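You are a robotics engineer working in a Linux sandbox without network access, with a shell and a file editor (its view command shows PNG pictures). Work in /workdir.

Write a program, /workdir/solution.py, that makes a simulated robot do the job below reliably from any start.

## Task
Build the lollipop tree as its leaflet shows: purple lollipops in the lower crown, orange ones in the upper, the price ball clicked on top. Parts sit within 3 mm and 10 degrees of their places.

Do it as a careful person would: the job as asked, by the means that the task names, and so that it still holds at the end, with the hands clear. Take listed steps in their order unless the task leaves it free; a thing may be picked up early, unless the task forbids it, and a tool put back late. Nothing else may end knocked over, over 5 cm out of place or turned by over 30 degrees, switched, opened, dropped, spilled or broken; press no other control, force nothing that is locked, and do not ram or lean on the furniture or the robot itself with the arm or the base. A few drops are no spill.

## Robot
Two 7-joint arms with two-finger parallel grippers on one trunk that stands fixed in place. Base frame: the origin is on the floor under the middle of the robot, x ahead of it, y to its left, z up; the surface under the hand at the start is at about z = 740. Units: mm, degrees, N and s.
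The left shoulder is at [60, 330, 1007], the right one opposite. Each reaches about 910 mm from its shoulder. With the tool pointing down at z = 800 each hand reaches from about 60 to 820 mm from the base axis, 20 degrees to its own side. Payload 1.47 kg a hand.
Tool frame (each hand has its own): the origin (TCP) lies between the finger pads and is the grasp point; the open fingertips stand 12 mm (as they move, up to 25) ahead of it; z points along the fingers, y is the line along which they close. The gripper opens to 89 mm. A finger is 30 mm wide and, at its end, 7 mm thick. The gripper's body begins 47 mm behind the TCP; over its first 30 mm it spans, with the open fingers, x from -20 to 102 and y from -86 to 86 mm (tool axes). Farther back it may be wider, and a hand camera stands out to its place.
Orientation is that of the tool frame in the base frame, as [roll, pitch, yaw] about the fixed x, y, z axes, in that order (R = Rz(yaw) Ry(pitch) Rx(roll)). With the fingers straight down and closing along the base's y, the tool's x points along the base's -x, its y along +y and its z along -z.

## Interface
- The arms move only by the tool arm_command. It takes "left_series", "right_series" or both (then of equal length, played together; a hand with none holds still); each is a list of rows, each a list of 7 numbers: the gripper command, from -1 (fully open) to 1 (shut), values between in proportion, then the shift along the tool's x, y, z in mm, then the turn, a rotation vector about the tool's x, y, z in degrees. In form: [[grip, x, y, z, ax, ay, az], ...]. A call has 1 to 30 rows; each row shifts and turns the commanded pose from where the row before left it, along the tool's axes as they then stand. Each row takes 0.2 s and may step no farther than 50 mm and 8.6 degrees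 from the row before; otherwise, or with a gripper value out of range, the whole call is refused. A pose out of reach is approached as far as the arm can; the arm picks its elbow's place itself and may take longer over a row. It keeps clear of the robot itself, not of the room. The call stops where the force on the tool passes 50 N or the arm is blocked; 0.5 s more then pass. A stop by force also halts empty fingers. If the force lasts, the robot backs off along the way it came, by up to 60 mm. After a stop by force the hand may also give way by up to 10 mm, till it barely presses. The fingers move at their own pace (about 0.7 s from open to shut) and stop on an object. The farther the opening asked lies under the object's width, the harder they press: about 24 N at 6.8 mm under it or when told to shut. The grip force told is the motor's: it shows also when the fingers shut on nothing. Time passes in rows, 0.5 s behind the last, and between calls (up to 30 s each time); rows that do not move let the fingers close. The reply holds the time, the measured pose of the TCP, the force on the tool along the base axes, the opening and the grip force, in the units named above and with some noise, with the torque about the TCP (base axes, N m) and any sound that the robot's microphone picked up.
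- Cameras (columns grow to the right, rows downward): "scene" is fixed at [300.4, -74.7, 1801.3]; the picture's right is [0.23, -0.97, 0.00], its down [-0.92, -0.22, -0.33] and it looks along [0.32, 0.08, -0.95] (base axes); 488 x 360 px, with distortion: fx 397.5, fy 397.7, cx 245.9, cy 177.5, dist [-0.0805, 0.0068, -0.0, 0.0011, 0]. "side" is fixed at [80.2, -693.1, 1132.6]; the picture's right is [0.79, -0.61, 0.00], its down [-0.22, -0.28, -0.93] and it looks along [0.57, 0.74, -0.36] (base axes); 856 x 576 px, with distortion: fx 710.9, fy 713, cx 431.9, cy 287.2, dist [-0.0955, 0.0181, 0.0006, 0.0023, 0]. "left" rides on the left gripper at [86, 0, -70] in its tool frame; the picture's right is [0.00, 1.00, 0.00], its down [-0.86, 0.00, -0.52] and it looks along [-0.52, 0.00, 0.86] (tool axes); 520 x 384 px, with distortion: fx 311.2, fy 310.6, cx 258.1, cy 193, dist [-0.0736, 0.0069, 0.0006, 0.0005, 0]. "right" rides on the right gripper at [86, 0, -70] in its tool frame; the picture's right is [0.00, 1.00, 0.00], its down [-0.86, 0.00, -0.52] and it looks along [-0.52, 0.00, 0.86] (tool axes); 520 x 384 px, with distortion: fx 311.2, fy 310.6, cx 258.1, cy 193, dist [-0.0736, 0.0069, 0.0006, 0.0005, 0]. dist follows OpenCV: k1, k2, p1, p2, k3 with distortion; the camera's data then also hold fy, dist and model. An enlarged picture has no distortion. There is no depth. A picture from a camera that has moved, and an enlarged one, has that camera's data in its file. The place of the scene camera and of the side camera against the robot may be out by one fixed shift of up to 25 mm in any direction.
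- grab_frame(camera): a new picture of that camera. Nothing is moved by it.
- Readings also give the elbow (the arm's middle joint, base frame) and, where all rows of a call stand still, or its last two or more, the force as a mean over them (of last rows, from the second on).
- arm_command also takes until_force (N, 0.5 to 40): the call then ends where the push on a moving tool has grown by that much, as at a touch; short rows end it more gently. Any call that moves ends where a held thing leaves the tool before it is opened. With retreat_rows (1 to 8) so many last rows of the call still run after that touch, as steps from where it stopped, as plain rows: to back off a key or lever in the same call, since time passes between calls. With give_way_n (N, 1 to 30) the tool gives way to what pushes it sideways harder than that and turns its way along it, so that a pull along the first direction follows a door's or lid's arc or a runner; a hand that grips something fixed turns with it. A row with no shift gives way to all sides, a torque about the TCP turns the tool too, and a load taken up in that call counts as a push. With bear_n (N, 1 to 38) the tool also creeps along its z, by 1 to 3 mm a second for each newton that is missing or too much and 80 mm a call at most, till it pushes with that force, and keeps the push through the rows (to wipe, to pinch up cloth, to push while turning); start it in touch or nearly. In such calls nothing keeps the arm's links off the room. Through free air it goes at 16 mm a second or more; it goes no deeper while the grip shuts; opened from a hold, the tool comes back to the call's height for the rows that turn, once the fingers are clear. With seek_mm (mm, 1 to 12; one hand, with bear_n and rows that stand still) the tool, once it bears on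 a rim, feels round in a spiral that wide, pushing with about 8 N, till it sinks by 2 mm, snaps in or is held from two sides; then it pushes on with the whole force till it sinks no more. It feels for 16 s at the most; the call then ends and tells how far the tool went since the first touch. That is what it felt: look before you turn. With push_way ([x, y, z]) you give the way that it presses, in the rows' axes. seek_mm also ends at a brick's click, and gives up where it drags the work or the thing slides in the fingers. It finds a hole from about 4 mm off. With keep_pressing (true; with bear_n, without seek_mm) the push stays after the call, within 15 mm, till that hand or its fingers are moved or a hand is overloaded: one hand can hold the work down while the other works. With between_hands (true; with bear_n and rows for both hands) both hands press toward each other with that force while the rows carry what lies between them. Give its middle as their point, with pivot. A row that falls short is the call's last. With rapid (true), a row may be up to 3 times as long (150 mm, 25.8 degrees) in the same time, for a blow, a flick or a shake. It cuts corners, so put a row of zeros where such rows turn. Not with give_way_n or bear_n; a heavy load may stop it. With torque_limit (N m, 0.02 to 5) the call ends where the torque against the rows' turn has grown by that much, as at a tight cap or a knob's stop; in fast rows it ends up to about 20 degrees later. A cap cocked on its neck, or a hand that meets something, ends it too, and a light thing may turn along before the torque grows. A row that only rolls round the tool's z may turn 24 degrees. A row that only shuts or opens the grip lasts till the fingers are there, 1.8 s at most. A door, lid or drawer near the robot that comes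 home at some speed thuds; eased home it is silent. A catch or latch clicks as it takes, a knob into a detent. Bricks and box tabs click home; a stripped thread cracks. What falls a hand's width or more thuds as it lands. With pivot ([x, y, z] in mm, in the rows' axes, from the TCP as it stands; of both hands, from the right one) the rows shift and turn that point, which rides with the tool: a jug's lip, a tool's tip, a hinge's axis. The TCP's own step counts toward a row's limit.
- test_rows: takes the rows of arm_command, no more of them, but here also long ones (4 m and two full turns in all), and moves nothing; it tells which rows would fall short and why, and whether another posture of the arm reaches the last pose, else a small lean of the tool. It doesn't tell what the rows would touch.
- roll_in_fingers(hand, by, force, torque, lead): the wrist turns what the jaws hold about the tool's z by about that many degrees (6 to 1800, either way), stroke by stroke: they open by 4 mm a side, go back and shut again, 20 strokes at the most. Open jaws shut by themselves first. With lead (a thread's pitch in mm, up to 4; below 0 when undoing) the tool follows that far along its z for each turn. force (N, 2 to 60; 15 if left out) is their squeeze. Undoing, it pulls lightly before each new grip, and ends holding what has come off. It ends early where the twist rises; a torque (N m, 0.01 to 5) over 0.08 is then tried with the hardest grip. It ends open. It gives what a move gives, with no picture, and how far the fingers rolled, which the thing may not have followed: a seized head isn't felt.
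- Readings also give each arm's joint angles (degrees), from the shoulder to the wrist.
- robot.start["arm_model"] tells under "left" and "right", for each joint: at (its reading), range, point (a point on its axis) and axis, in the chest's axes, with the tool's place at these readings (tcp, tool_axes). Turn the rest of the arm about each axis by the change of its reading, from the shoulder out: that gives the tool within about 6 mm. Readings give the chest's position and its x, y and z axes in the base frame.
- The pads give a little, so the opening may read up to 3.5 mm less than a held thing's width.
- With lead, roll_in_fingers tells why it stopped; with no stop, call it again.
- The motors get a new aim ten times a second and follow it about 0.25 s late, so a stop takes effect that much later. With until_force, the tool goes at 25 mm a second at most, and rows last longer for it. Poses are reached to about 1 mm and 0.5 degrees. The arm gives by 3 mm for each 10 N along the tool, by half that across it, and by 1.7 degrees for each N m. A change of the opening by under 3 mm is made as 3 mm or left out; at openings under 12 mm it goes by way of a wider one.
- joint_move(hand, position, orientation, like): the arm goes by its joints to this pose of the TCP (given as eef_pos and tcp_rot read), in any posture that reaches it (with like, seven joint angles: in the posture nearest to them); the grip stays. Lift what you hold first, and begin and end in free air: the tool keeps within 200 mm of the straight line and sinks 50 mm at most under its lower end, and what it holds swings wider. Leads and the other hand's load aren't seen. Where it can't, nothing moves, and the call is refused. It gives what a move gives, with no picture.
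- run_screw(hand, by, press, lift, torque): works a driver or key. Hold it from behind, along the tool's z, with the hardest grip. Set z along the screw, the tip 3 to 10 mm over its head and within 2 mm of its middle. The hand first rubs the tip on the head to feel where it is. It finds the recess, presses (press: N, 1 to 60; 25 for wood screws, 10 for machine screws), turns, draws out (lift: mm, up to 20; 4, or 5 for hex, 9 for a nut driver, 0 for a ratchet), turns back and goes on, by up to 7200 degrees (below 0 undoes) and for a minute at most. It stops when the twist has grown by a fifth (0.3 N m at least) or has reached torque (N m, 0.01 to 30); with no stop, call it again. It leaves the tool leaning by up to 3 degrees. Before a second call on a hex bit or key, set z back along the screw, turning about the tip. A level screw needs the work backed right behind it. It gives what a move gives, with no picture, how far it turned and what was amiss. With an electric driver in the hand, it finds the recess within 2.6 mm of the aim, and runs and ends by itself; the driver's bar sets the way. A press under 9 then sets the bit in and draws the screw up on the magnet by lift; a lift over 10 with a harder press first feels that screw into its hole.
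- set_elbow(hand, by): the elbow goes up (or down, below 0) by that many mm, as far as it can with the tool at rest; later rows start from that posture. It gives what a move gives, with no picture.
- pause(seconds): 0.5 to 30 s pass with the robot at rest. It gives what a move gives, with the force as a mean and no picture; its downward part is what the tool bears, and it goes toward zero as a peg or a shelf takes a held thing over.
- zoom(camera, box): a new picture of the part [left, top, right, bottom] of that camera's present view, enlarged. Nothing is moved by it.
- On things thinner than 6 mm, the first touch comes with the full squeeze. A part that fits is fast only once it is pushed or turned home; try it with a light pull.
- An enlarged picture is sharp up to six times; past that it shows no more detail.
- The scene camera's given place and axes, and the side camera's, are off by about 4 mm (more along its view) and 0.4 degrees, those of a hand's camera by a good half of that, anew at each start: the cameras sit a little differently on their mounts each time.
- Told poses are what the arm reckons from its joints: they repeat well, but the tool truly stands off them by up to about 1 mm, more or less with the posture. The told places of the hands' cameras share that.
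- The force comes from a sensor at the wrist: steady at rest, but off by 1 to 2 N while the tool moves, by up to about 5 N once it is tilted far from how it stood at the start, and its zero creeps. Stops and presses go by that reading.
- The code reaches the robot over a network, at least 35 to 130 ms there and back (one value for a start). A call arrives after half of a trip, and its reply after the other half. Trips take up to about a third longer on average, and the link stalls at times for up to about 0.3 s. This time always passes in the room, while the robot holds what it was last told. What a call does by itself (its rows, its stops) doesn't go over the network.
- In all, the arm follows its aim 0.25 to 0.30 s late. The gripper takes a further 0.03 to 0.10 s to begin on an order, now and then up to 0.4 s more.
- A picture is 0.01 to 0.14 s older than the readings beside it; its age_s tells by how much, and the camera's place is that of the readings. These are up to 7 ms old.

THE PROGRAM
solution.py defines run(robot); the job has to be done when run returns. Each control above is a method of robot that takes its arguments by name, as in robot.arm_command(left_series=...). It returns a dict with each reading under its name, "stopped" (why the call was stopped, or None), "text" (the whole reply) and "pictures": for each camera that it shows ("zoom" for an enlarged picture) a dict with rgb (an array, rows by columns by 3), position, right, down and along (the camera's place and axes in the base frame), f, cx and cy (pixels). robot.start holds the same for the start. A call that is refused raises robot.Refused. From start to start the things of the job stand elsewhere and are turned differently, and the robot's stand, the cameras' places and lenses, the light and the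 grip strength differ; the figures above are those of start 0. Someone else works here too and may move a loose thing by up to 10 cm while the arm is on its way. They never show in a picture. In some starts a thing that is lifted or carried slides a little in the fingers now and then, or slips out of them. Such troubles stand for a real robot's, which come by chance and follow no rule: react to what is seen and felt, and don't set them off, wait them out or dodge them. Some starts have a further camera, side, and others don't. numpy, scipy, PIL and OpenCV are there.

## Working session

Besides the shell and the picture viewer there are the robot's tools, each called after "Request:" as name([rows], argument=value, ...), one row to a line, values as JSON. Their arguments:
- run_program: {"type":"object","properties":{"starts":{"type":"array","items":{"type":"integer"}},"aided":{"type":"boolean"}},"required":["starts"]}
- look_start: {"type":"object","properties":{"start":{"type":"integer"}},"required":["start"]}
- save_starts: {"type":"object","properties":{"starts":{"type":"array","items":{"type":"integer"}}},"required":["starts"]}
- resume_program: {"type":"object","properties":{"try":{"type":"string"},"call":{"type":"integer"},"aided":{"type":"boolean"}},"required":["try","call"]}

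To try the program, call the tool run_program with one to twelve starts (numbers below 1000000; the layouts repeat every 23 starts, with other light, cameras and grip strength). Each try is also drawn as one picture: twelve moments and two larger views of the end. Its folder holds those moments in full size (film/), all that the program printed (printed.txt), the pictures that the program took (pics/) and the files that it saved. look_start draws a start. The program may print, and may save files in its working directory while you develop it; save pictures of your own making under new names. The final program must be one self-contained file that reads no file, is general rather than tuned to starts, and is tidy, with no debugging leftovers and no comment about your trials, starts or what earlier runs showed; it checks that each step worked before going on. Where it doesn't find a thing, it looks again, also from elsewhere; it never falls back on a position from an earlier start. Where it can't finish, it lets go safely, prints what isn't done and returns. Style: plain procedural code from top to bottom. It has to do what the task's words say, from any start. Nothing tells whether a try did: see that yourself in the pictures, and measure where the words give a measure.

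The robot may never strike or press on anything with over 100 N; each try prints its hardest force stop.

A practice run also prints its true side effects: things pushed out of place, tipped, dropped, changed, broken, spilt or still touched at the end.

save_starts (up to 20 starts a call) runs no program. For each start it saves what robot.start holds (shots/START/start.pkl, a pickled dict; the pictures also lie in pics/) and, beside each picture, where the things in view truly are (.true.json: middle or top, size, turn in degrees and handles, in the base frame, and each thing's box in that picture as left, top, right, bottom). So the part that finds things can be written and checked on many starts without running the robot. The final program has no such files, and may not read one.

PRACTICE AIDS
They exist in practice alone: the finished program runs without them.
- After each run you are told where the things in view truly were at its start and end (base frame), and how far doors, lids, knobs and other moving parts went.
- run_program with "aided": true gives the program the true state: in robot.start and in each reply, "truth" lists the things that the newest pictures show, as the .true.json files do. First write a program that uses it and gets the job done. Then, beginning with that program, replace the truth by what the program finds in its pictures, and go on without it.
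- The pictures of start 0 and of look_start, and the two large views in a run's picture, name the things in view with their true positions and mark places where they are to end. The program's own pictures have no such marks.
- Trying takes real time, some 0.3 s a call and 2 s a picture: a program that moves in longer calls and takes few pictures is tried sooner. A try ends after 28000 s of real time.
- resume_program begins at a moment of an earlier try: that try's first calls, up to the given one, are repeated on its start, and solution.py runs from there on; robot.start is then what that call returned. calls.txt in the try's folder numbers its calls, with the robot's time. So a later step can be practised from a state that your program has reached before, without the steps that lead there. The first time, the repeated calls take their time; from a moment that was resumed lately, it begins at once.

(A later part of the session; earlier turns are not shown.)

```bash
cd /workdir && cat src/60_motion.py src/65_looking.py
```

```text
# ---------------------------------------------------------------- moving the arms
# `cell` holds all that is known: the robot, its arms, the room's solids, the stand and the parts.
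# A step that can't go on raises RuntimeError; the main loop then clears the hands and tries anew.

def take_readings(cell, reply):
    for hand, arm in cell["arms"].items():
        if hand + "_eef_pos" in reply:
            arm["tool"] = shift(*reply[hand + "_eef_pos"])
            arm["tool"][:3, :3] = Rotation.from_euler("xyz", reply[hand + "_tcp_rot"], degrees=True).as_matrix()
            arm["joints"] = np.array(reply[hand + "_joint angles"])
            arm["opening"] = reply[hand + "_gripper_width"]
            arm["force"] = np.array(reply[hand + "_contact_force"])


def other_arm(cell, arm):
    return next(other for other in cell["arms"].values() if other is not arm)


def loose_parts(cell):
    held = [arm["load"] for arm in cell["arms"].values()]
    return [part for part in cell["parts"] if not part["seated"] and not any(part is load for load in held)]


def tree_things(cell):
    return [thing for thing in [cell["stand"]] if thing] + [part for part in cell["parts"] if part["seated"]]


def arm_solids(arm, joints):
    links = zip(link_poses(arm, joints), ARM_SPHERES + [np.r_[HAND_SPHERES, [[0, 0, -20, 60]]]])
    return [sphere(ball[:3], ball[3]) for pose, spheres in links for ball in moved_spheres(pose, spheres)]


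def obstacles(cell, but=()):
    """All known solids, the table first, except those of the given things."""
    things = [thing for thing in tree_things(cell) + loose_parts(cell) if not any(thing is one for one in but)]
    return cell["room"] + cell["clutter"] + solids_of(things)


def least_gap(solids, poses, spheres):
    return gaps(solids, place(poses, spheres[:, :3]), spheres[:, 3]).min(-1)


def hand_gap(solids, tools, opening):
    """The free room round the hand at each tool pose; its body counts as 4 mm larger than it is."""
    return least_gap(solids, tools, np.r_[finger_spheres(opening), HAND_SPHERES + [0, 0, 0, 4]])


def links_gap(solids, arm, joints):
    return np.min([least_gap(solids, *link) for link in zip(link_poses(arm, joints), ARM_SPHERES)], 0)


def nearest_posture(arm, tool, joints, within=360.0):
    _, options, awkward = postures(arm, tool[None])
    change = options - joints
    change[:, 0], change[:, 2] = change[:, 0] + change[:, 2], change[:, 2] / 3
    usable = np.flatnonzero(np.abs(change).max(1, initial=0) < within)
    return options[usable[np.argmin((length(change) / 30 + awkward)[usable])]] if len(usable) else None


def way_is_clear(arm, solids, start, end, margin):
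    """Whether a joint move keeps its margin; close to its ends it may be as tight as they are."""
    joints = np.linspace(start, end, int(np.abs(end - start).max() / 1.5) + 8)
    tools = link_poses(arm, joints)[3]
    path = tools[:, :3, 3]
    stray = length(path - np.linspace(path[0], path[-1], len(path))).max()
    if stray > 185 or path[:, 2].min() < min(path[0, 2], path[-1, 2]) - 40:
        return False
    rooms = [hand_gap(solids, tools, arm["opening"]), links_gap(solids, arm, joints) + 10]
    if arm["load"]:
        rooms.append(least_gap(solids, tools @ arm["hold"], SHAPES[arm["load"]["kind"]]["spheres"]))
    run = np.r_[0, np.cumsum(length(np.diff(place(tools, [[0, 0, 60], CAMERA_PLACE]), axis=0)).max(1))]
    for room in rooms:
        needed = np.minimum(room[0] - 1.5 + 0.08 * run, room[-1] - 1.5 + 0.08 * (run[-1] - run))
        if np.any(room < np.minimum(needed, margin)):
            return False
    return True


def stopovers(arm, joints):
    """Postures above the given one and drawn in toward the shoulder."""
    tool = link_poses(arm, joints)[3]
    inward = unit((arm["shoulder"] - tool[:3, 3]) * [1, 1, 0])
    steps = [UP * up + inward * back for up, back in ((50, 10), (120, 35), (210, 70), (110, 150), (300, 150), (200, -60))]
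    found = [nearest_posture(arm, shift(*step) @ tool, joints, 75) for step in steps + [-70 * tool[:3, 2]]]
    return [posture for posture in found if posture is not None]


def find_route(cell, arm, goal):
    """The quickest clear chain of postures to the goal, or None."""
    other = other_arm(cell, arm)
    solids = obstacles(cell) + arm_solids(other, other["joints"])
    start = arm["joints"]
    if way_is_clear(arm, solids, start, goal, 22):
        return [goal]
    nodes = [start, goal] + [p for joints in (start, goal, (start + goal) / 2) for p in stopovers(arm, joints)]
    for q in (start, goal):
        nodes += [np.r_[arm["home"][:6], q[6]], np.r_[q[0], -12, q[2], 112, 0, 78, q[6]],
                  np.r_[q[0] + q[2], -12, 0, 112, 0, 78, q[6]]]
    for margin in (22, 10, 3):
        queue, reached = [(0.0, [0])], set()
        while queue:
            queue.sort(key=lambda entry: -entry[0])
            cost, chain = queue.pop()
            last = chain[-1]
            if last in reached or (last and not way_is_clear(arm, solids, nodes[chain[-2]], nodes[last], margin)):
                continue
            if last == 1:
                return [nodes[k] for k in chain[1:]]
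            reached.add(last)
            for k in set(range(len(nodes))) - reached:
                detour = sum(sign * np.abs(a - b).max() for sign, a, b in
                             ((1, nodes[last], nodes[k]), (1, nodes[k], goal), (-1, nodes[last], goal)))
                queue.append((cost + detour + 35 * (k != 1), chain + [k]))
    return None


def lose(cell, part, why):
    """Strikes a part from what is known, so that it is sought anew, and ends the step."""
    for arm in cell["arms"].values():
        if arm["load"] is part:
            part["pose"], arm["load"] = arm["tool"] @ arm["hold"], None
    cell["parts"] = [other for other in cell["parts"] if other is not part]
    cell["lost at"] = middle_of(part)
    raise RuntimeError("the %s %s" % (part["kind"], why))


def check_load(cell, arm, reply):
    if arm["load"] and arm["opening"] < 0.4 * arm["held width"] - 1:
        lose(cell, arm["load"], "slipped out of the fingers")
    return reply


def travel(cell, arm, goal):
    """Takes the arm by its joints to a posture, round whatever is in the way."""
    for _ in range(3):
        if np.abs(goal - arm["joints"]).max() < 1.5:
            return
        route = find_route(cell, arm, goal)
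        if route is None:
            break
        for joints in route:
            tool = link_poses(arm, joints)[3]
            angles = Rotation.from_matrix(tool[:3, :3]).as_euler("xyz", degrees=True)
            try:
                reply = cell["robot"].joint_move(hand=arm["name"], position=tool[:3, 3].tolist(),
                                                 orientation=angles.tolist(), like=joints.tolist())
            except cell["robot"].Refused as refusal:
                raise RuntimeError("a move was refused: %s" % refusal)
            take_readings(cell, reply)
            arm["aim"] = arm["tool"] if reply["stopped"] else tool
            if check_load(cell, arm, reply)["stopped"]:
                raise RuntimeError(reply["stopped"])
            if joints is not route[-1] and np.abs(arm["joints"] - joints).max() > 20:
                break
        else:
            return
    raise RuntimeError("the %s arm finds no clear way" % arm["name"])


def rows_between(start, end, grip, step):
    """Rows for a straight move in steps of at most that many mm."""
    spin = Rotation.from_matrix(start[:3, :3].T @ end[:3, :3]).as_rotvec(degrees=True)
    way = start[:3, :3].T @ (end[:3, 3] - start[:3, 3])
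    count = int(max(1, np.ceil(length(way) / step), np.ceil(length(spin) / min(step, 8))))
    return [[grip] + (Rotation.from_rotvec(-spin * k / count, degrees=True).apply(way) / count).tolist()
            + (spin / count).tolist() for k in range(count)]


def glide(cell, arm, legs, **options):
    """Moves the tool in straight lines through (pose, mm a row) legs and returns the last reply."""
    rows, start = [], arm["aim"]
    for end, step in legs:
        rows += rows_between(start, end, arm["grip"], step)
        start = end
    for first in range(0, len(rows), 30):
        reply = cell["robot"].arm_command(**{arm["name"] + "_series": rows[first:first + 30]}, **options)
        take_readings(cell, reply)
        if reply["stopped"]:
            break
    arm["aim"] = arm["tool"] if reply["stopped"] else start
    return check_load(cell, arm, reply)


def grip_command(opening):
    return float(np.clip(1 - 2 * opening / FULL_OPENING, -1, 1))


def set_opening(cell, arm, opening):
    if abs(grip_command(opening) - arm["grip"]) > 0.02:
        arm["grip"] = grip_command(opening)
        glide(cell, arm, [(arm["aim"], 1)])


def best_postures(cell, arm, paths, costs, solids):
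    """Yields (cost, path number, posture at its first pose), the cheapest first.

    A path is a few tool poses close together, which the arm has to reach in like postures.
    """
    if not len(paths):
        return
    other = other_arm(cell, arm)
    parked = arm_solids(other, other["home"])
    which, options, awkward = postures(arm, paths[:, 0])
    total, tries = np.asarray(costs)[which] + awkward, np.zeros(len(paths), int)
    for k in np.argsort(total):
        path = paths[which[k]]
        tries[which[k]] += 1
        if tries[which[k]] not in (1, 2, 5, 6, 11, 12):
            continue
        chain = [options[k]]
        for tool in path[1:]:
            chain.append(None if chain[-1] is None else nearest_posture(arm, tool, chain[-1], 40))
        if chain[-1] is None or hand_gap(parked, path, 50).min() < 30:
            tries[which[k]] = 99
        elif links_gap(solids + parked, arm, np.array(chain)).min() > 12:
            tries[which[k]] = 99
            yield total[k], which[k], options[k]


def go_to_any(cell, arm, tools, costs):
    """Takes the arm to the cheapest tool pose that stands well clear; returns its number, or None."""
    park(cell, other_arm(cell, arm))
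    solids = obstacles(cell)
    clear = np.flatnonzero(hand_gap(solids, tools, arm["opening"]) > 22)
    options = best_postures(cell, arm, tools[clear, None], np.asarray(costs)[clear], solids)
    for _, (_, number, joints) in zip(range(4), options):
        if find_route(cell, arm, joints):
            travel(cell, arm, joints)
            return clear[number]
    return None


def hand_pose(yaw, tilt, roll=0.0):
    """A tool turn: fingers down and the camera toward yaw, then tipped so that the camera rises."""
    return turn("z", yaw) @ turn("y", -np.asarray(tilt)) @ turn("x", 180 + np.asarray(roll))


def camera_tools(eye, target, yaws):
    """The tool poses that set the camera at the eye, facing the target, on the yaw's side of the hand."""
    return frame(eye, np.subtract(target, eye), spot(turn("z", yaws), -1, 0, 0)) @ inv(camera_in_tool() @ turn("z", 90))


def in_sight(tools, points):
    """Whether the hand's camera has the points well inside its picture, for each tool pose."""
    local = place(inv(tools @ camera_in_tool()), points)
    return (np.abs(local[..., 0]) < 0.78 * local[..., 2]) & (np.abs(local[..., 1]) < 0.58 * local[..., 2])


def choose_home(cell, arm):
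    """A resting posture, drawn in and turned away from the other arm, from which the camera sees the tree."""
    outward, yaw, tilt = grid([45, 35, 25, 12, 0], span(140, 10), [10, 0, -10, -20])
    tools = (shift(*arm["shoulder"]) @ turn("z", outward * np.sign(arm["shoulder"][1])) @ shift(310, 0, 60)
             @ hand_pose(yaw, tilt))
    costs = (yaw / 120) ** 2 - outward / 8
    if cell["stand"]:
        tree = place(cell["stand"]["pose"], turned([(70, 0), (95, 110), (60, 215)], 6))
        sideways = np.abs(place(inv(tools), tree)[..., 1].mean(-1)) / length(tools[:, :3, 3] - tree.mean(0))
        costs = costs + 40 * (1 - in_sight(tools, tree).mean(-1)) + (sideways / 0.2) ** 2
    which, options, awkward = postures(arm, tools)
    room = np.minimum(links_gap(cell["room"], arm, options), hand_gap(cell["room"], tools, FULL_OPENING)[which])
    arm["home"] = options[np.argmin(costs[which] + awkward + np.maximum(40 - room, 0))]


def park(cell, arm):
    if length((arm["tool"] - link_poses(arm, arm["home"])[3]) @ [100, 0, 100, 1]) > 5:
        travel(cell, arm, arm["home"])
    if not arm["load"]:
        set_opening(cell, arm, FULL_OPENING)


# ---------------------------------------------------------------- looking round

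def sweep(cell, arm, aside=0.0):
    """Yields whole pictures of the arm's half of the table, from near to far."""
    side = np.sign(arm["shoulder"][1])
    set_opening(cell, arm, 0)
    for x, y, ahead, outward in ((420, 300, -80, 20), (520, 220, 20, 0), (640, 250, 100, 70)):
        eye = np.array([x - abs(aside) / 4, side * (y + aside), TABLE + 510])
        target = eye + [ahead, side * (outward - aside / 2), -510]
        if go_to_any(cell, arm, camera_tools(eye, target, [0, -20, 20]), [0, 3, 3]) is not None:
            if arm["table colour"] is None:
                rgb = cell["robot"].grab_frame(camera=arm["name"])["pictures"][arm["name"]]["rgb"]
                arm["table colour"] = np.median(rgb[:len(rgb) // 2, len(rgb) // 4:-len(rgb) // 4], axis=(0, 1))
            yield look(cell, arm)


def go_above(cell, arm, target, distance, twist=0.0, slant=0.0):
    """Sets the camera over a point, leaning toward the shoulder if it must, and twisted as far as it can."""
    heading = np.degrees(np.arctan2(*(target - arm["shoulder"])[1::-1]))
    lean, aside, yaw = grid([0, 10, 20, 32], span(30, 15), twist + span(30, 10))
    eyes = target + spot(turn("z", heading) @ turn("x", aside) @ turn("y", -lean), 0, 0, distance)
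    costs = lean / 3 + np.abs(aside - slant) / 3 + np.abs(yaw - twist) / 12
    return go_to_any(cell, arm, camera_tools(eyes, target, heading + yaw), costs) is not None


def spot_stand(cell, views):
    """The stand's rough pose in whole pictures, or None."""
    found = [fit([view], "stand", shift(*point[:2], TABLE), lying_spread("stand"), reach=20.0)
             for view in views for point in sightings(view, "stand")[:3] if gaps(cell["room"], point, 0) > 5]
    pose, share = max(found, key=lambda entry: entry[1], default=(None, 0))
    return pose if share > 0.3 else None


def move_tree(cell, stand):
    """Gives the stand a new pose, turned the least that its five sides allow, with all that sits on it."""
    old = cell["stand"]["pose"]
    stand = min(stand @ turn("z", range(0, 360, 72)), key=lambda pose: angle_between(pose[:3, 0], old[:3, 0]))
    for thing in tree_things(cell):
        thing["pose"] = stand @ inv(old) @ thing["pose"]


def others(cell, thing):
    return solids_of([other for other in tree_things(cell) + loose_parts(cell) if other is not thing]) + cell["clutter"]


def sight_stand(cell, arm, twist=0.0):
    """Measures the stand from right above its post, wherever it has got to, and returns that view."""
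    stand = cell["stand"]
    for attempt in range(6):
        set_opening(cell, arm, FULL_OPENING)
        foot = stand["pose"][:3, 3]
        go_above(cell, arm, foot, 340, twist + 20 * (attempt // 2))
        view = look(cell, arm, corners_of("stand", stand["pose"]), 15)
        pose, share = match_lying(view, "stand", middle_of(stand), others(cell, stand))
        if share < 0.6:
            pose = spot_stand(cell, [look(cell, arm)] if attempt % 3 < 2 else list(sweep(cell, arm, -120)))
        if pose is not None:
            bare = share >= 0.6 and len(tree_things(cell)) == 1
            move_tree(cell, pose if bare else shift(*pose[:3, 3] - foot) @ stand["pose"])
            if share >= 0.6 and length(pose[:3, 3] - foot) < 10:
                for crown in seated(cell, "wide crown"):
                    pose = match(view, "wide crown", crown["pose"] @ turn("z", span(36, 2)), SEATED_SPREAD)[0]
                    if angle_between(pose[:3, 0], crown["pose"][:3, 0]) > 4:
                        move_tree(cell, frame(stand["pose"][:3, 3], UP, pose[:3, 0]))
                return view
    raise RuntimeError("the stand isn't found")


def calibrate(cell, arm):
    """Finds how the camera truly sits on the hand, from three views of the stand at different twists."""
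    for _ in range(3):
        views = [sight_stand(cell, arm, twist) for twist in np.sign(arm["shoulder"][1]) * np.array([-65, 0, 65])]
        pose = fit(views, "stand", cell["stand"]["pose"], [9, 9, 1e-3, 1e-3, 1e-3, 1e-3], others(cell, cell["stand"]),
                   mount=[9, 9, 1e-3, 1e-3, 1e-3, 1e-3], reach=8.0)[0]
        pose[2, 3] = TABLE
        pose, share = fit(views, "stand", pose, [9, 9, 0.02, 0.01, 0.01, 3], others(cell, cell["stand"]),
                          mount=[3, 3, 3, 0.25, 0.25, 1e-3], reach=2.0)
        if share > 0.7:
            arm["mount"] = inv(views[0]["told"]) @ views[0]["camera"]
            return move_tree(cell, pose)
    raise RuntimeError("the %s camera's views of the stand don't agree" % arm["name"])


def map_room(cell, views):
    for view in views:
        view["camera"] = view["told"] @ view["arm"]["mount"]
    cell["bounds"] = find_walls(views)
    cell["room"], cell["clutter"] = wall_solids(*cell["bounds"]), find_clutter(views)
    stand = spot_stand(cell, views)
    if stand is None:
        raise RuntimeError("the stand isn't found")
    cell["room"] += find_leaflets(views, cell["bounds"], stand)
    cell["stand"] = cell["stand"] or {"kind": "stand", "pose": stand}


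def seated(cell, kind):
    return [part for part in cell["parts"] if part["kind"] == kind and part["seated"]]


def missing(cell, kind):
    return STEPS.count(kind) - sum(part["kind"] == kind for part in cell["parts"])


def scan(cell, arm, whole, least_share):
    """Enlarges each blob that may be a missing part, and adds the parts whose shapes fit."""
    for kind in sorted(set(STEPS), key=lambda kind: (kind == "spacer", kind)):
        for point in sightings(whole, kind):
            solids = cell["room"][1:] + cell["clutter"] + solids_of(cell["parts"])
            if kind == "spacer":
                solids = solids + solids_of([cell["stand"]])[2 * (least_share < 0.6):]
            if missing(cell, kind) <= 0 or point[0] < cell["bounds"][0] or gaps(solids, point, 0) < 3 + 5 * (kind == "spacer"):
                continue
            reach = 95 if kind in CROWN_OF else 25 + 1.6 * SHAPES[kind]["radius"]
            view = look(cell, arm, point + turned([(reach, 0)], 8), 0)
            pose, share = match_lying(view, kind, point, others(cell, None))
            part, corners = {"kind": kind, "pose": pose, "seated": False, "tries": 0}, corners_of(kind, pose)
            shows = in_picture(view, corners) & ~hidden(view["camera"][:3, 3], corners, view["fingers"], 0)
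            if share > least_share + 0.12 * (kind == "spacer") and shows.mean() > 0.95 and gaps(solids, middle_of(part), 0) > 3:
                cell["parts"].append(part)


def find_parts(cell, kinds):
    """Looks for missing parts of these kinds: where one was lost, then over the whole table from new places."""
    place_lost, cell["lost at"] = cell["lost at"], None
    if place_lost is not None:
        target = np.r_[place_lost[:2], TABLE]
        arm = min(cell["arms"].values(), key=lambda arm: length(arm["tool"][:3, 3] - target))
        for slant in (0, 30, -30):
            if any(missing(cell, kind) for kind in kinds) and go_above(cell, arm, target, 400, slant, slant):
                set_opening(cell, arm, FULL_OPENING * (slant == 0))
                scan(cell, arm, look(cell, arm), 0.55)
    for aside, least_share in ((0, 0.62), (-130, 0.55), (70, 0.48)):
        for arm in cell["arms"].values():
            views = sweep(cell, arm, aside)
            while any(missing(cell, kind) for kind in kinds) and (view := next(views, None)):
                scan(cell, arm, view, least_share)


def survey(cell):
    """Maps the room, sets both cameras true and finds the parts."""
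    arms = list(cell["arms"].values())
    views = [view for arm in arms for view in sweep(cell, arm)]
    map_room(cell, views)
    for arm in arms:
        choose_home(cell, arm)
    for arm in arms[::-1]:
        calibrate(cell, arm)
    map_room(cell, views)
    for arm in arms:
        choose_home(cell, arm)
    find_parts(cell, STEPS)
```

```bash
cd /workdir && cat src/70_planning.py src/80_steps.py
```

```text
# ---------------------------------------------------------------- planning holds
# A hold is a part's pose in the tool's frame. A plan pairs a hold with a way to take the part from
# where it lies and a way to bring it to a goal: a seat on the tree, or a handier place on the table.

def body_holds(kind, grip, width, extent):
    """Holds on one body of a part, a sphere or a cylinder: (holds, costs, group numbers)."""
    if extent:
        downs = [16, 24] if kind in CROWN_OF else [1, 5, 10, 16, extent - 10]
        ranges = [span(180, 12)[1:], [0], span(180, 18 if width < 20 else 12)[1:], downs, [-8, 0, 8], [4 + width / 8]]
    else:
        skews = span(60, 20) if kind in CROWN_OF else span(30, 30)
        ranges = [span(180, 7.5)[1:], skews, span(180, 12)[1:], [0], [-8, 0, 8],
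                  np.array([0.25, 0.32, 0.4]) * width]
    slant, skew, spin, down, across, depth = grid(*ranges)
    pad = shift(across, 0, tip_reach(width) - depth) @ turn("y", slant) @ turn("x", 180 + skew) @ shift(0, 0, down)
    line = place(pad, np.linspace([0, 0, 0], [0, 0, -extent], 30))
    inside = np.minimum(15.5 - np.abs(line[..., 0]), 19.5 - np.abs(line[..., 2] + 19.5 - tip_reach(width)))
    if extent:
        costs = (13 / (extent * (inside > 0).mean(1) + 0.1)) ** 2 + 12 / width
    else:
        costs = (8 / inside[:, 0]) ** 2 + np.abs(skew) / 10
    groups = np.arange(len(slant)) // np.prod([len(values) for values in ranges[3:]])
    return pad @ turn("z", spin) @ inv(grip), costs, groups


def hold_tables(cell, kind):
    """For each body of a part: the tool's poses in the part's frame, their costs and groups, and the width."""
    if kind not in cell["holds"]:
        cell["holds"][kind] = []
        for grip, width, extent in SHAPES[kind]["grips"]:
            holds, costs, groups = body_holds(kind, grip, width, extent)
            copies = turn("z", range(0, 360, 72)) if length(grip[:2, 3]) else [np.eye(4)]
            for copy in copies:
                cell["holds"][kind].append((copy @ inv(holds), costs, groups, width))
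    return cell["holds"][kind]


def approach(tools):
    """The poses on the way down to each tool pose: the hover, a point straight above it, and the pose."""
    return np.stack([shift(0, 0, 62) @ tools @ shift(0, 0, -40), shift(0, 0, 32) @ tools, tools], 1)


def lowest_point(tools, opening):
    """How far the hand stays over the table."""
    tips = np.transpose(grid([-16, 16], [-opening / 2 - 7, opening / 2 + 7], [25.0], [0]))
    knuckles = np.c_[finger_joints(opening), [12] * 4]
    spheres = np.r_[tips, knuckles, knuckles * [1, -1, 1, 1], HAND_SPHERES + [0, 0, 0, 6]]
    return (tools[:, 2, :3] @ spheres[:, :3].T - spheres[:, 3]).min(1) + tools[:, 2, 3] - TABLE


def tightness(gap, ample):
    return 4 * ramp(gap, ample, 0) ** 2


def grasps(cell, part, extra=()):
    """The clear grasps of a part, the best of each group: rows of (cost, width, opening), and tool poses."""
    kind, solids, own = part["kind"], obstacles(cell, [part])[1:] + list(extra), solids_of([part])
    rows, poses = [np.zeros((0, 3))], [np.zeros((0, 4, 4))]
    pose = frame(part["pose"][:3, 3], part["pose"][:3, 2]) if kind in ROUND else part["pose"]
    for relative, hold_costs, groups, width in hold_tables(cell, kind):
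        downward = np.flatnonzero(relative[:, :3, 2] @ pose[2, :3] < -0.1)
        tools = pose @ relative[downward]
        for opening in (width + 12, width + 6):
            floor = lowest_point(tools, opening)
            keep = np.flatnonzero(floor > 1.2)
            room = hand_gap(solids, tools[keep], opening)
            for lift, jaws, near in ((0, opening, own), (0, width, solids), (7, opening, solids + own),
                                     (16, opening, solids + own), (32, opening, solids + own)):
                keep, room = keep[room > 0.8], room[room > 0.8]
                room = np.minimum(room, hand_gap(near, shift(0, 0, lift) @ tools[keep], jaws))
            keep, room = keep[room > 0.8], room[room > 0.8]
            costs = hold_costs[downward[keep]] + tightness(room, 6) + tightness(floor[keep], 3)
            order = np.argsort(costs)
            order = order[np.unique(groups[downward[keep[order]]], return_index=True)[1]]
            order = order[hand_gap(solids, approach(tools[keep[order]])[:, 0], opening) > 5]
            rows.append(np.column_stack(np.broadcast_arrays(costs[order], width, opening)))
            poses.append(tools[keep[order]])
            roomy = np.isin(groups[downward], groups[downward[keep[room > 3]]])
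            downward, tools = downward[~roomy], tools[~roomy]
    return np.concatenate(rows), np.concatenate(poses)


def free_seats(cell, kind):
    """The poses in which a part of this kind may be built in next, the farthest from the robot first."""
    if kind in SEAT_HEIGHT:
        return [cell["stand"]["pose"] @ shift(0, 0, SEAT_HEIGHT[kind])]
    crown = seated(cell, CROWN_OF[kind])[0]
    seats = crown["pose"] @ tube_frames(crown["kind"]) @ shift(0, 0, STICK_LENGTH - TUBE_DEPTH)
    seats = [seat for seat in seats if all(length(middle_of(part) - seat[:3, 3]) > 25 for part in seated(cell, kind))]
    return sorted(seats, key=lambda seat: -length(seat[:2, 3]))


def nose_of(kind):
    """Where a part's leading end lies on its z axis, and how far it travels from first touch to its seat."""
    if kind in CROWN_OF:
        return -STICK_LENGTH, TUBE_DEPTH
    nose = -NECK_LENGTH if kind == "price ball" else 0.0
    return nose, POST_TOP - SEAT_HEIGHT[kind] - nose


def plan_seating(cell, arm, part, hold, width, seat):
    """The best way into a seat with this hold: (cost, posture at the hover, the part's last pose), or None."""
    kind = part["kind"]
    nose, depth = nose_of(kind)
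    if width < 10:
        return None
    goals = seat @ turn("z", range(0, 360, 8 if kind in ROUND else 72))
    lifts = np.r_[depth + 35, np.linspace(depth + ENTRY_GAP, 0, int(depth / 16) + 2)]
    paths = goals[:, None] @ shift(0, 0, lifts) @ inv(hold)
    solids = obstacles(cell, [part])
    room = hand_gap(solids, paths[:, -1], width + RELEASE_GAP)
    room[room > 1.5] = hand_gap(solids, paths[room > 1.5], width + RELEASE_GAP).min(1)
    goals, paths, costs = goals[room > 1.5], paths[room > 1.5], 1.5 * tightness(room[room > 1.5], 8)
    mouth = place(seat, [[0, 0, nose + depth + 2]])
    costs += 3 * (1 - in_sight(paths[:, 1], mouth + turned([(25, -20), (25, 10)], 4)).mean(-1))
    if kind in CROWN_OF:
        sightlines = mouth + np.linspace(0.06, 0.9, 24)[:, None] * (place(paths[:, 1], [CAMERA_PLACE]) - mouth)
        costs += 2.0 * (gaps(solids, sightlines, 0).min(1, initial=9) < 2)
        head = [sphere(hold[:3, 3], HEAD_RADIUS)] + finger_solids(width)
        costs += 3 * hidden(np.array(CAMERA_PLACE), place(hold, [[0, 0, nose], [0, 0, nose + 25]]), head, 1).sum()
    if kind == "spacer":
        costs += 2 * ramp(angle_between(hold[:3, 2], CAMERA_PLACE), 45, 70)
    for cost, number, joints in best_postures(cell, arm, paths[:, [0, -1]], costs, solids):
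        return cost, joints, goals[number]
    return None


def plan_laying(cell, arm, part, hold, width, spots):
    """The best way to lay a part down with this hold, given (poses, costs); returns like plan_seating."""
    goals, costs = spots
    fall = np.maximum(1 - lowest_point(goals @ inv(hold), width + 6), 0)
    goals, costs = (shift(0, 0, fall) @ goals)[fall < 15], (costs + fall / 2)[fall < 15]
    paths, solids = approach(goals @ inv(hold)), obstacles(cell, [part])
    keep = np.flatnonzero(hand_gap(solids[1:], paths, width + RELEASE_GAP).min(1) > 4)
    for cost, number, joints in best_postures(cell, arm, paths[keep][:, [0, -1]], costs[keep], solids):
        return cost, joints, goals[keep[number]]
    return None


def plan_pick(cell, part, plan_onward, goal, arms, bound=np.inf, known=None):
    """The cheapest grasp whose hold also reaches the goal; `known` remembers the holds' onward costs."""
    rows, tools = grasps(cell, part)
    paths, solids, best, known = approach(tools), obstacles(cell, [part]), None, {} if known is None else known
    axes = slice(2 if plan_onward is plan_seating and part["kind"] in ROUND else 0, 4)
    for arm in arms:
        near = np.flatnonzero(length(spot(tools, 0, 0, -250) - arm["shoulder"]) < 730)
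        near = near[np.argsort(rows[near, 0])[:1500]]
        moving = 0.7 * ramp(length((paths[near, 0] - arm["tool"]) @ [100, 0, -100, 1]), 10, 40)
        options = best_postures(cell, arm, paths[near][:, [0, -1]], rows[near, 0] + moving, solids)
        for count, (cost, number, joints) in enumerate(options):
            if cost + 1 > bound or count > (60 if best else 200):
                break
            _, width, opening = rows[near[number]]
            hold = inv(tools[near[number]]) @ part["pose"]
            key = (arm["name"], *np.round(hold[:3, axes], 2).ravel())
            if key not in known:
                known[key] = plan_onward(cell, arm, part, hold, width, goal)
            if known[key] and cost + known[key][0] < bound:
                bound = cost + known[key][0]
                best = {"cost": bound, "arm": arm, "part": part, "joints": joints, "path": paths[near[number]],
                        "width": width, "opening": opening, "onward": plan_onward, "goal": goal}
    return best


def plan_direct(cell, kind):
    """The best plan that takes a loose part of this kind straight to the next seat, or None."""
    seat, best, known = free_seats(cell, kind)[0], None, {}
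    for part in [part for part in loose_parts(cell) if part["kind"] == kind]:
        bias = 3 * part["tries"] - 4 * ramp(length(middle_of(part) - middle_of(cell["stand"])), 190, 110)
        bound = best["cost"] - bias if best else WORST_COST
        plan = plan_pick(cell, part, plan_seating, seat, cell["arms"].values(), min(bound, WORST_COST), known)
        best = dict(plan, cost=plan["cost"] + bias) if plan else best
    return best


def handy_spots(cell, part):
    """Poses on free stretches of the table, each with the cost of building the part in from there."""
    kind, (front, _, _, _) = part["kind"], cell["bounds"]
    points = np.transpose(grid(np.arange(front + 100, 700, 20), span(400, 20), [TABLE + 12]))
    merit = gaps(obstacles(cell, [part])[1:], points, 0, 110.0) - length(points[:, :2] - [380, 0]) / 15
    merit -= np.maximum(210 - length(points - middle_of(cell["stand"])), 0) / 2
    seats, poses, costs, known = free_seats(cell, kind), [], [], {}
    for _ in range(3):
        point = points[np.argmax(merit)]
        merit[length(points - point) < 130] -= 25
        for rest in SHAPES[kind]["rests"]:
            centre = corners_of(kind, rest)
            centred = shift(*-(centre.min(0) + centre.max(0))[:2] / 2, 0) @ rest
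            for pose in shift(*point[:2], 0) @ turn("z", range(0, 360, 45 if abs(rest[2, 2]) < 0.9 else 360)) @ centred:
                plan = plan_pick(cell, dict(part, pose=pose), plan_seating, seats[0], cell["arms"].values(), WORST_COST, known)
                spins = pose @ turn("z", range(0, 360, 72 if kind in TUBES and abs(rest[2, 2]) < 0.9 else 12))
                poses.append(spins)
                costs.append(np.full(len(spins), plan["cost"] if plan else 2 * WORST_COST))
    return np.concatenate(poses), np.concatenate(costs)


def plan_relocation(cell, parts):
    """A plan that lays one of the parts down in a handier place, or None."""
    for part in sorted(parts, key=lambda part: part["tries"]):
        if len(grasps(cell, part)[0]):
            plan = plan_pick(cell, part, plan_laying, handy_spots(cell, part), cell["arms"].values())
            if plan:
                return plan
    return None


# ---------------------------------------------------------------- taking and laying down

def confirm(cell, arm, part):
    """Measures a loose part from close by, and its neighbours with it."""
    kind = part["kind"]
    view = look(cell, arm, corners_of(kind, part["pose"]), 20)
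    found = [match(view, kind, part["pose"][None], lying_spread(kind), others(cell, part))]
    if found[0][1] < 0.7:
        found.append(match_lying(view, kind, middle_of(part), others(cell, part)))
    pose, share = max(found, key=lambda entry: entry[1])
    trace("confirm", kind, share, pose[:3, 3] - part["pose"][:3, 3], view=view, show=[(kind, pose)])  # dev
    if share < 0.45:
        lose(cell, part, "isn't where it was")
    part["pose"] = pose
    for other in loose_parts(cell):
        if other is not part and in_picture(view, corners_of(other["kind"], other["pose"])).all():
            pose, share = fit([view], other["kind"], other["pose"], lying_spread(other["kind"]), others(cell, other))
            other["pose"] = pose if share > 0.7 else other["pose"]


def measure_hold(cell, arm):
    """Finds how the load truly sits in the fingers, searching ever wider; tells whether it was made out."""
    kind, tool = arm["load"]["kind"], arm["tool"]
    pose, pads, found = tool @ arm["hold"], tool @ shift(0, 0, 17), []
    if kind in ROUND:
        pose = frame(pose[:3, 3], pose[:3, 2], spot(tool, *CAMERA_PLACE) - pose[:3, 3])
    for slide, swing, enough in ((0, 0, 0.75), (6, 15, 0.6), (12, 60, 0.4)):
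        view = look(cell, arm, corners_of(kind, pose), 10 + swing)
        poses = variants(pose, pads, span(slide, 2), [0], span(slide, 2), [0], span(swing, 3), span(swing / 4, 3))
        found.append(match(view, kind, poses, [3, 0.7, 3, 2, 3, 2], axes=tool))
        best, share = max(found, key=lambda entry: entry[1])
        trace("hold", share, (inv(tool) @ best)[:3, 3] - arm["hold"][:3, 3], angle_between(best[:3, 2], pose[:3, 2]), view=view, show=[(kind, best)])  # dev
        if share > enough:
            arm["hold"] = inv(tool) @ best
            return True
    return False


def pick(cell, plan):
    """Hovers over the part, looks again, then goes down, grips and lifts it."""
    arm, part = plan["arm"], plan["part"]
    part["tries"] += 1
    park(cell, other_arm(cell, arm))
    for _ in range(3):
        set_opening(cell, arm, 60)
        travel(cell, arm, plan["joints"])
        confirm(cell, arm, part)
        plan = plan_pick(cell, part, plan["onward"], plan["goal"], [arm])
        if plan is None or np.abs(plan["joints"] - arm["joints"]).max() < 25:
            break
    if plan is None or np.abs(plan["joints"] - arm["joints"]).max() >= 25:
        raise RuntimeError("the %s can't be gripped as planned" % part["kind"])
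    hover, above, grasp = plan["path"]
    trace("pick", describe(plan))  # dev
    set_opening(cell, arm, plan["opening"])
    glide(cell, arm, [(hover, 20), (above, 15)])
    reply = glide(cell, arm, [(shift(0, 0, 22) @ grasp, 5), (shift(0, 0, 4) @ grasp, 2.5), (grasp, 1.3)], until_force=5)
    if reply["stopped"] and length(arm["tool"][:3, 3] - grasp[:3, 3]) > 3:
        glide(cell, arm, [(above, 10), (hover, 20)])
        raise RuntimeError("the fingers met something beside the %s" % part["kind"])
    set_opening(cell, arm, 0)
    if not max(plan["width"] - 5, 0.4) < arm["opening"] < plan["width"] + 4:
        let_go(cell, arm, plan["opening"], [above, hover])
        raise RuntimeError("the fingers didn't close on the %s" % part["kind"])
    arm.update({"load": part, "hold": inv(arm["tool"]) @ part["pose"], "held width": plan["width"]})
    glide(cell, arm, [(shift(0, 0, 6) @ grasp, 3), (above, 9), (hover, 18)])
    measure_hold(cell, arm)


def let_go(cell, arm, opening, way_out):
    if arm["load"]:
        arm["load"]["pose"], arm["load"] = arm["tool"] @ arm["hold"], None
    set_opening(cell, arm, opening)
    glide(cell, arm, zip(way_out, (8, 18)))


def lay_down(cell, arm, spots):
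    """Sets the load down gently on the table."""
    part, width = arm["load"], arm["held width"]
    plan = plan_laying(cell, arm, part, arm["hold"], width, spots)
    if plan is None:
        raise RuntimeError("there is no place to lay the %s down" % part["kind"])
    travel(cell, arm, plan[1])
    hover, above, tool = approach((plan[2] @ inv(arm["hold"]))[None])[0]
    trace("lay", plan[0], plan[2][:3, 3])  # dev
    glide(cell, arm, [(above, 15)])
    glide(cell, arm, [(shift(0, 0, 12) @ tool, 4), (tool, 1.2)], until_force=4)
    let_go(cell, arm, width + RELEASE_GAP, [above, hover])
    set_opening(cell, arm, 60)
    confirm(cell, arm, part)


# ---------------------------------------------------------------- building in

def views_at_tree(cell, arm, kind, pose):
    """Enlarged views of a part at the tree by both cameras, each set true on the crown or post it goes to."""
    anchor = seated(cell, CROWN_OF[kind])[0] if kind in CROWN_OF else cell["stand"]
    focus = corners_of(anchor["kind"], anchor["pose"])
    focus = focus if kind in CROWN_OF else place(anchor["pose"], turned([(10, 100), (10, POST_TOP)], 4))
    spread = SEATED_SPREAD if kind in CROWN_OF else [2, 2, 0.7, 0.05, 0.05, 0.1]
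    views, anchored = [], False
    for viewer in (arm, other_arm(cell, arm)):
        view = look(cell, viewer, np.r_[focus, corners_of(kind, pose)])
        if viewer is not arm:
            view["fingers"] += moved(arm["tool"], finger_solids(arm["opening"])) + arm_solids(arm, arm["joints"])[:-1]
        blockers = others(cell, anchor) + moved(pose, SHAPES[kind]["solids"])
        seen, share = fit([view], anchor["kind"], anchor["pose"], spread, blockers)
        trace(" anchor", viewer["name"], share, seen[:3, 3] - anchor["pose"][:3, 3], angle_between(seen[:3, 0], anchor["pose"][:3, 0]), view=view, show=[(anchor["kind"], seen, blockers)])  # dev
        if share > 0.5:
            view["camera"], anchored = anchor["pose"] @ inv(seen) @ view["camera"], True
        if share > 0.5 or viewer is arm:
            views.append(view)
    return views if anchored else []


def sight_load(cell, arm):
    """Measures the load against the tree, and corrects the hold by that; tells whether both were seen."""
    kind, pose = arm["load"]["kind"], arm["tool"] @ arm["hold"]
    views = views_at_tree(cell, arm, kind, pose)
    if not views:
        return False
    seen = fit(views, kind, pose, [2, 2, 2, 1.5, 1.5, 1.5], others(cell, None))[0]
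    share = fit(views[:1], kind, seen, [0.01] * 6, others(cell, None), reach=1.0)[1]
    trace(" sight", share, spot(seen, 0, 0, nose_of(kind)[0]) - spot(pose, 0, 0, nose_of(kind)[0]), angle_between(seen[:3, 2], pose[:3, 2]), angle_between(seen[:3, 0], pose[:3, 0]), view=views, show=[(kind, seen, others(cell, None))])  # dev
    if share > 0.55:
        arm["hold"] = inv(arm["tool"]) @ seen
    return share > 0.55


def tool_for(arm, seat, lift):
    """The aim that has the load that far out of its seat, turned about its axis as little as may be."""
    pose = arm["tool"] @ arm["hold"]
    if arm["load"]["kind"] in ROUND:
        seat = frame(seat[:3, 3], seat[:3, 2], pose[:3, 0])
    return seat @ shift(0, 0, lift) @ inv(arm["hold"])


def line_up(cell, arm, seat):
    """Brings the load's leading end right before its seat, by sight."""
    nose, depth = nose_of(arm["load"]["kind"])
    glide(cell, arm, [(tool_for(arm, seat, depth + ENTRY_GAP), 8)])
    for _ in range(4):
        if not sight_load(cell, arm):
            return False
        pose = inv(seat) @ arm["tool"] @ arm["hold"]
        miss = length(spot(pose, 0, 0, nose)[:2]) + angle_between(pose[:3, 2], UP) / 4
        trace(" miss", spot(pose, 0, 0, nose), miss)  # dev
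        glide(cell, arm, [(tool_for(arm, seat, depth + ENTRY_GAP) @ inv(arm["tool"]) @ arm["aim"], 3)])
        if miss < 1.5:
            return True
    return False


def push_in(cell, arm, seat):
    """Slides the load along its seat's axis, slowly at the mouth and at the end, till it bears."""
    kind, start = arm["load"]["kind"], arm["aim"]
    way = nose_of(kind)[1] + ENTRY_GAP
    if kind in CROWN_OF:
        force, legs = 5, [(ENTRY_GAP + 6, 1.3), (way - 4, 2.5), (way + 4, 1.0)]
    elif kind == "price ball":
        force, legs = 30, [(ENTRY_GAP + 3, 1.5), (way + 12, 1.0)]
    else:
        force, legs = 8, [(ENTRY_GAP + 26, 1.8), (way - 5, 4.0), (way + 3, 1.0)]
    return glide(cell, arm, [(shift(*-far * seat[:3, 2]) @ start, step) for far, step in legs], until_force=force)


def is_home(kind, pose, seat):
    off = inv(seat) @ pose
    return abs(off[2, 3]) < 2 and length(spot(off, 0, 0, nose_of(kind)[0] + 20)[:2]) < 2.5 and off[2, 2] > 0.99


def build_in(cell, arm):
    """Takes the load to the next seat and puts it in; tells whether the hold allowed that."""
    part, width = arm["load"], arm["held width"]
    kind = part["kind"]
    depth = nose_of(kind)[1]
    for _ in range(4):
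        plan = plan_seating(cell, arm, part, arm["hold"], width, free_seats(cell, kind)[0])
        if plan is None:
            return False
        _, joints, seat = plan
        trace("seat", plan[0], joints)  # dev
        travel(cell, arm, joints)
        hover, planned = arm["aim"], arm["hold"]
        if not measure_hold(cell, arm):
            return False
        if length((arm["hold"] - planned) @ [0, 0, -80, 1]) > 6:
            continue
        if not sight_load(cell, arm):
            park(cell, arm)
            sight_stand(cell, other_arm(cell, arm))
            park(cell, other_arm(cell, arm))
            continue
        if line_up(cell, arm, seat):
            entry = arm["aim"]
            push_in(cell, arm, seat)
            trace(" pushed", (inv(seat) @ arm["tool"] @ arm["hold"])[:3, 3], arm["force"])  # dev
            sight_load(cell, arm)
            trace(" seen", (inv(seat) @ arm["tool"] @ arm["hold"])[:3, 3])  # dev
            if is_home(kind, arm["tool"] @ arm["hold"], seat) or DEV_ACCEPT:
                way_out = [shift(*far * seat[:3, 2]) @ arm["aim"] for far in (24, depth + 35)]
                let_go(cell, arm, width + RELEASE_GAP, way_out)
                part["seated"] = True
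                trace_truth(cell, part, seat)  # dev
                return True
            glide(cell, arm, [(entry, 5)])
        glide(cell, arm, [(hover, 10)])
    return False


def do_step(cell, kind):
    """Does the next thing toward building in a part of this kind."""
    arm = next((arm for arm in cell["arms"].values() if arm["load"]), None)
    if arm is None:
        if cell["lost at"] is not None or not any(part["kind"] == kind for part in loose_parts(cell)):
            find_parts(cell, STEPS)
        plan = plan_direct(cell, kind) or plan_relocation(cell, [p for p in loose_parts(cell) if p["kind"] == kind])
        if plan is None:
            raise RuntimeError("no %s can be taken" % kind)
        trace("PLAN", kind, describe(plan), dump=cell)  # dev
        pick(cell, plan)
        arm = plan["arm"]
        if plan["onward"] is plan_laying:
            return lay_down(cell, arm, plan["goal"])
    if arm["load"]["kind"] != kind or not build_in(cell, arm):
        lay_down(cell, arm, handy_spots(cell, arm["load"]))
```

```bash
cd /workdir && cat src/90_run.py dev/hooks.py; ls runs/009_start2; cat mont.py; cat dev/lib1.py
```

```text
# ---------------------------------------------------------------- the job

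def new_cell(robot):
    """What is known at the start. Till the room has been seen, the arms stay close to the shoulders."""
    cell = {"robot": robot, "arms": {}, "room": wall_solids(200, 1000, -530, 530), "clutter": [], "parts": [],
            "stand": None, "lost at": None, "holds": {}}
    for hand in ("left", "right"):
        cell["arms"][hand] = {**arm_links(robot.start, hand), "name": hand, "mount": np.eye(4),
                              "table colour": None, "grip": -1.0, "load": None}
    take_readings(cell, robot.start)
    for arm in cell["arms"].values():
        arm["aim"] = arm["tool"]
        choose_home(cell, arm)
    return cell


def steps_left(cell):
    return [kind for number, kind in enumerate(STEPS) if STEPS[:number].count(kind) >= len(seated(cell, kind))]


def run(robot):
    robot = dev_wrap(robot)  # dev
    cell = new_cell(robot)
    survey(cell)
    for _ in range(DEV_STEPS):
        if not steps_left(cell):
            break
        try:
            do_step(cell, steps_left(cell)[0])
        except RuntimeError as trouble:
            print(trouble)
    for arm in cell["arms"].values():
        park(cell, arm)
    print("left:", steps_left(cell))


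import pickle, time, os, builtins
DEV_STEPS = 24
DEV_ACCEPT = True
_D = {"n": 0, "clock": 0, "truth": [], "calls": 0}
def _fmt(a):
    if isinstance(a, np.ndarray) and a.ndim: return "[" + " ".join("%.1f" % v for v in a.ravel()) + "]"
    return "%.2f" % a if isinstance(a, (float, np.floating, np.ndarray)) else str(a)
def print(*a):
    builtins.print("%d" % _D["clock"], *a); trace("!!", *a)
def trace(*a, view=None, show=(), dump=None):
    tag = ""
    for v in ([] if view is None else view if isinstance(view, list) else [view]):
        im = np.clip(v["image"] * 150, 0, 255).astype(np.uint8)
        for kind, pose, *bl in show:
            P, n, o, c, px = edges_of(v, kind, pose, 0.8, bl[0] if bl else ())
            m = ramp(c, 0.05, 0.3) * ramp(np.abs(o) - 0.6 * px, 0.8, 0.3)
            for p, k in zip(project(v, P), m):
                cv2.circle(im, (int(p[0] * 16), int(p[1] * 16)), 22, (0, 255, 0) if k > .5 else (255, 0, 0), -1, shift=4)
        os.makedirs("dbg", exist_ok=True); _D["n"] += 1
        cv2.putText(im, "%d %s" % (_D["n"], a[0]), (4, 24), 0, .8, (0, 0, 255), 2)
        cv2.imwrite("dbg/%d.jpg" % _D["n"], im[..., ::-1]); tag += " #%d" % _D["n"]
    if dump is not None:
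        os.makedirs("dbg", exist_ok=True)
        pickle.dump(dict(dump, robot=None, holds={}), open("dbg/cell%d.pkl" % _D["calls"], "wb"))
    open("trace.txt", "a").write("%d/%d " % (_D["clock"], _D["calls"]) + " ".join(map(_fmt, a)) + tag + "\n")
def describe(plan):
    t = plan['path'][-1]; h = inv(t) @ plan['part']['pose']
    return (f"{plan['arm']['name'][0]} {'LAY ' if plan['onward'] is plan_laying else ''}c{plan['cost']:.1f} at {plan['part']['pose'][:2,3].astype(int)} w{plan['width']:.0f}/{plan['opening']:.0f} "
            f"a{np.degrees(np.arctan2(-h[0,2],-h[2,2])):.0f} sk{np.degrees(np.arcsin(h[1,2])):.0f} o{h[[0,2],3].round()} roll{np.degrees(np.arcsin(t[2,1])):.0f}")
def trace_truth(cell, part, seat):
    if "truth" not in cell["robot"].start: return
    T = [t for h in ("left", "right") for t in cell["robot"].grab_frame(camera=h)["truth"]]
    z = -35.4 if part["kind"] in CROWN_OF else -6.1 if part["kind"] == "price ball" else SHAPES[part["kind"]]["middle"][2]
    m = spot(seat, 0, 0, z)
    T = [t for t in T if part["kind"].split()[-1] in t["name"]]
    if T:
        t = min(T, key=lambda t: length(np.array(t["centre"]) - m))
        trace(" TRUTH", np.array(t["centre"]), t.get("tilt"), "off in seat axes", (np.array(t["centre"]) - m) @ seat[:3, :3])
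class dev_wrap:
    def __init__(s, r): s.r = r; s.start = r.start; s.Refused = r.Refused
    def __getattr__(s, name):
        def call(**k):
            rep = getattr(s.r, name)(**k); _D["calls"] += 1
            _D["clock"] = rep.get("clock", _D["clock"])
            extra = {key: rep[key] for key in rep if "sound" in key or "hear" in key}
            if rep.get("stopped") or extra: trace("  <", name, (rep.get("stopped") or "")[:150], extra or "")
            elif any(w in rep.get("text", "") for w in ("click", "thud", "crack")): trace("  <", rep["text"][-200:])
            return rep
        return call
calls.txt
dbg
film
film.png
pics
printed.txt
solution.py
trace.txt
import sys,glob
from PIL import Image, ImageDraw
def mont(files,out,cols=3,w=None):
    ims=[Image.open(f).convert('RGB') for f in files]
    if w: ims=[i.resize((w,int(i.height*w/i.width)),Image.LANCZOS) for i in ims]
    W=max(i.width for i in ims);H=max(i.height for i in ims)
    rows=(len(ims)+cols-1)//cols
    M=Image.new('RGB',(W*cols,H*rows))
    for k,i in enumerate(ims):
        M.paste(i,((k%cols)*W,(k//cols)*H))
        ImageDraw.Draw(M).text(((k%cols)*W+3,(k//cols)*H+3),files[k].split('/')[-1],fill=(0,255,0))
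    M.save(out)
if __name__=='__main__':
    mont(sys.argv[4:],sys.argv[1],int(sys.argv[2]),int(sys.argv[3]) or None)
import sys,pickle,glob,time; sys.path.insert(0,'/workdir/dev')
from S import *
import S
from PIL import Image
np.set_printoptions(precision=2,suppress=True,linewidth=170)
def load(s):
    f=sorted(glob.glob(f'/workdir/runs/00[67]_start{s}/rec.pkl'))[-1]
    rec,truth=pickle.load(open(f,'rb'))
    st=pickle.load(open(f'/workdir/shots/{s}/start.pkl','rb'))
    cell={'arms':{h:dict(arm_links(st,h),name=h,mount=np.eye(4),load=None) for h in('left','right')},'room':[],'clutter':[],'parts':[],'stand':None}
    take_readings(cell,st)
    for h,a in cell['arms'].items():
        p=[r for r in rec if r[1]==h][0][2]
        a['table colour']=np.median(p['rgb'][20:260,60:-60].reshape(-1,3),0)
    out=[]
    for label,h,p,tool,op in rec:
        a=cell['arms'][h];a['tool']=tool;a['opening']=op
        v=make_view(a,p);v['hand']=h;v['rgb']=p['rgb'];out.append((label,v))
    return cell,out,truth
def u8(im,g=150): return np.clip(im*g,0,255).astype(np.uint8)
def sheet(ims,cols,out='/tmp/o.png',w=None):
    if w: ims=[cv2.resize(i,(w,int(w*i.shape[0]/i.shape[1])),interpolation=cv2.INTER_AREA) for i in ims]
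    H=max(i.shape[0] for i in ims);W=max(i.shape[1] for i in ims);R=-(-len(ims)//cols)
    o=np.zeros((R*H,cols*W,3),np.uint8)
    for k,i in enumerate(ims):
        if i.ndim==2:i=np.dstack([i]*3)
        o[k//cols*H:k//cols*H+i.shape[0],k%cols*W:k%cols*W+i.shape[1]]=i
    Image.fromarray(o).save(out)
def draw(v,kind,pose,im=None,blockers=(),txt=None):
    im=u8(v['image']) if im is None else im
    P,n,o,c,px=edges_of(v,kind,pose,0.8,blockers)
    m=ramp(c,0.05,0.3)*ramp(np.abs(o)-0.6*px,0.8,0.3)
    for p,k in zip(project(v,P),m): cv2.circle(im,(int(p[0]*16),int(p[1]*16)),28,(0,255,0) if k>.5 else (255,0,0),-1,shift=4)
    if txt: cv2.putText(im,txt,(5,30),0,1,(0,0,255),2)
    return im
```

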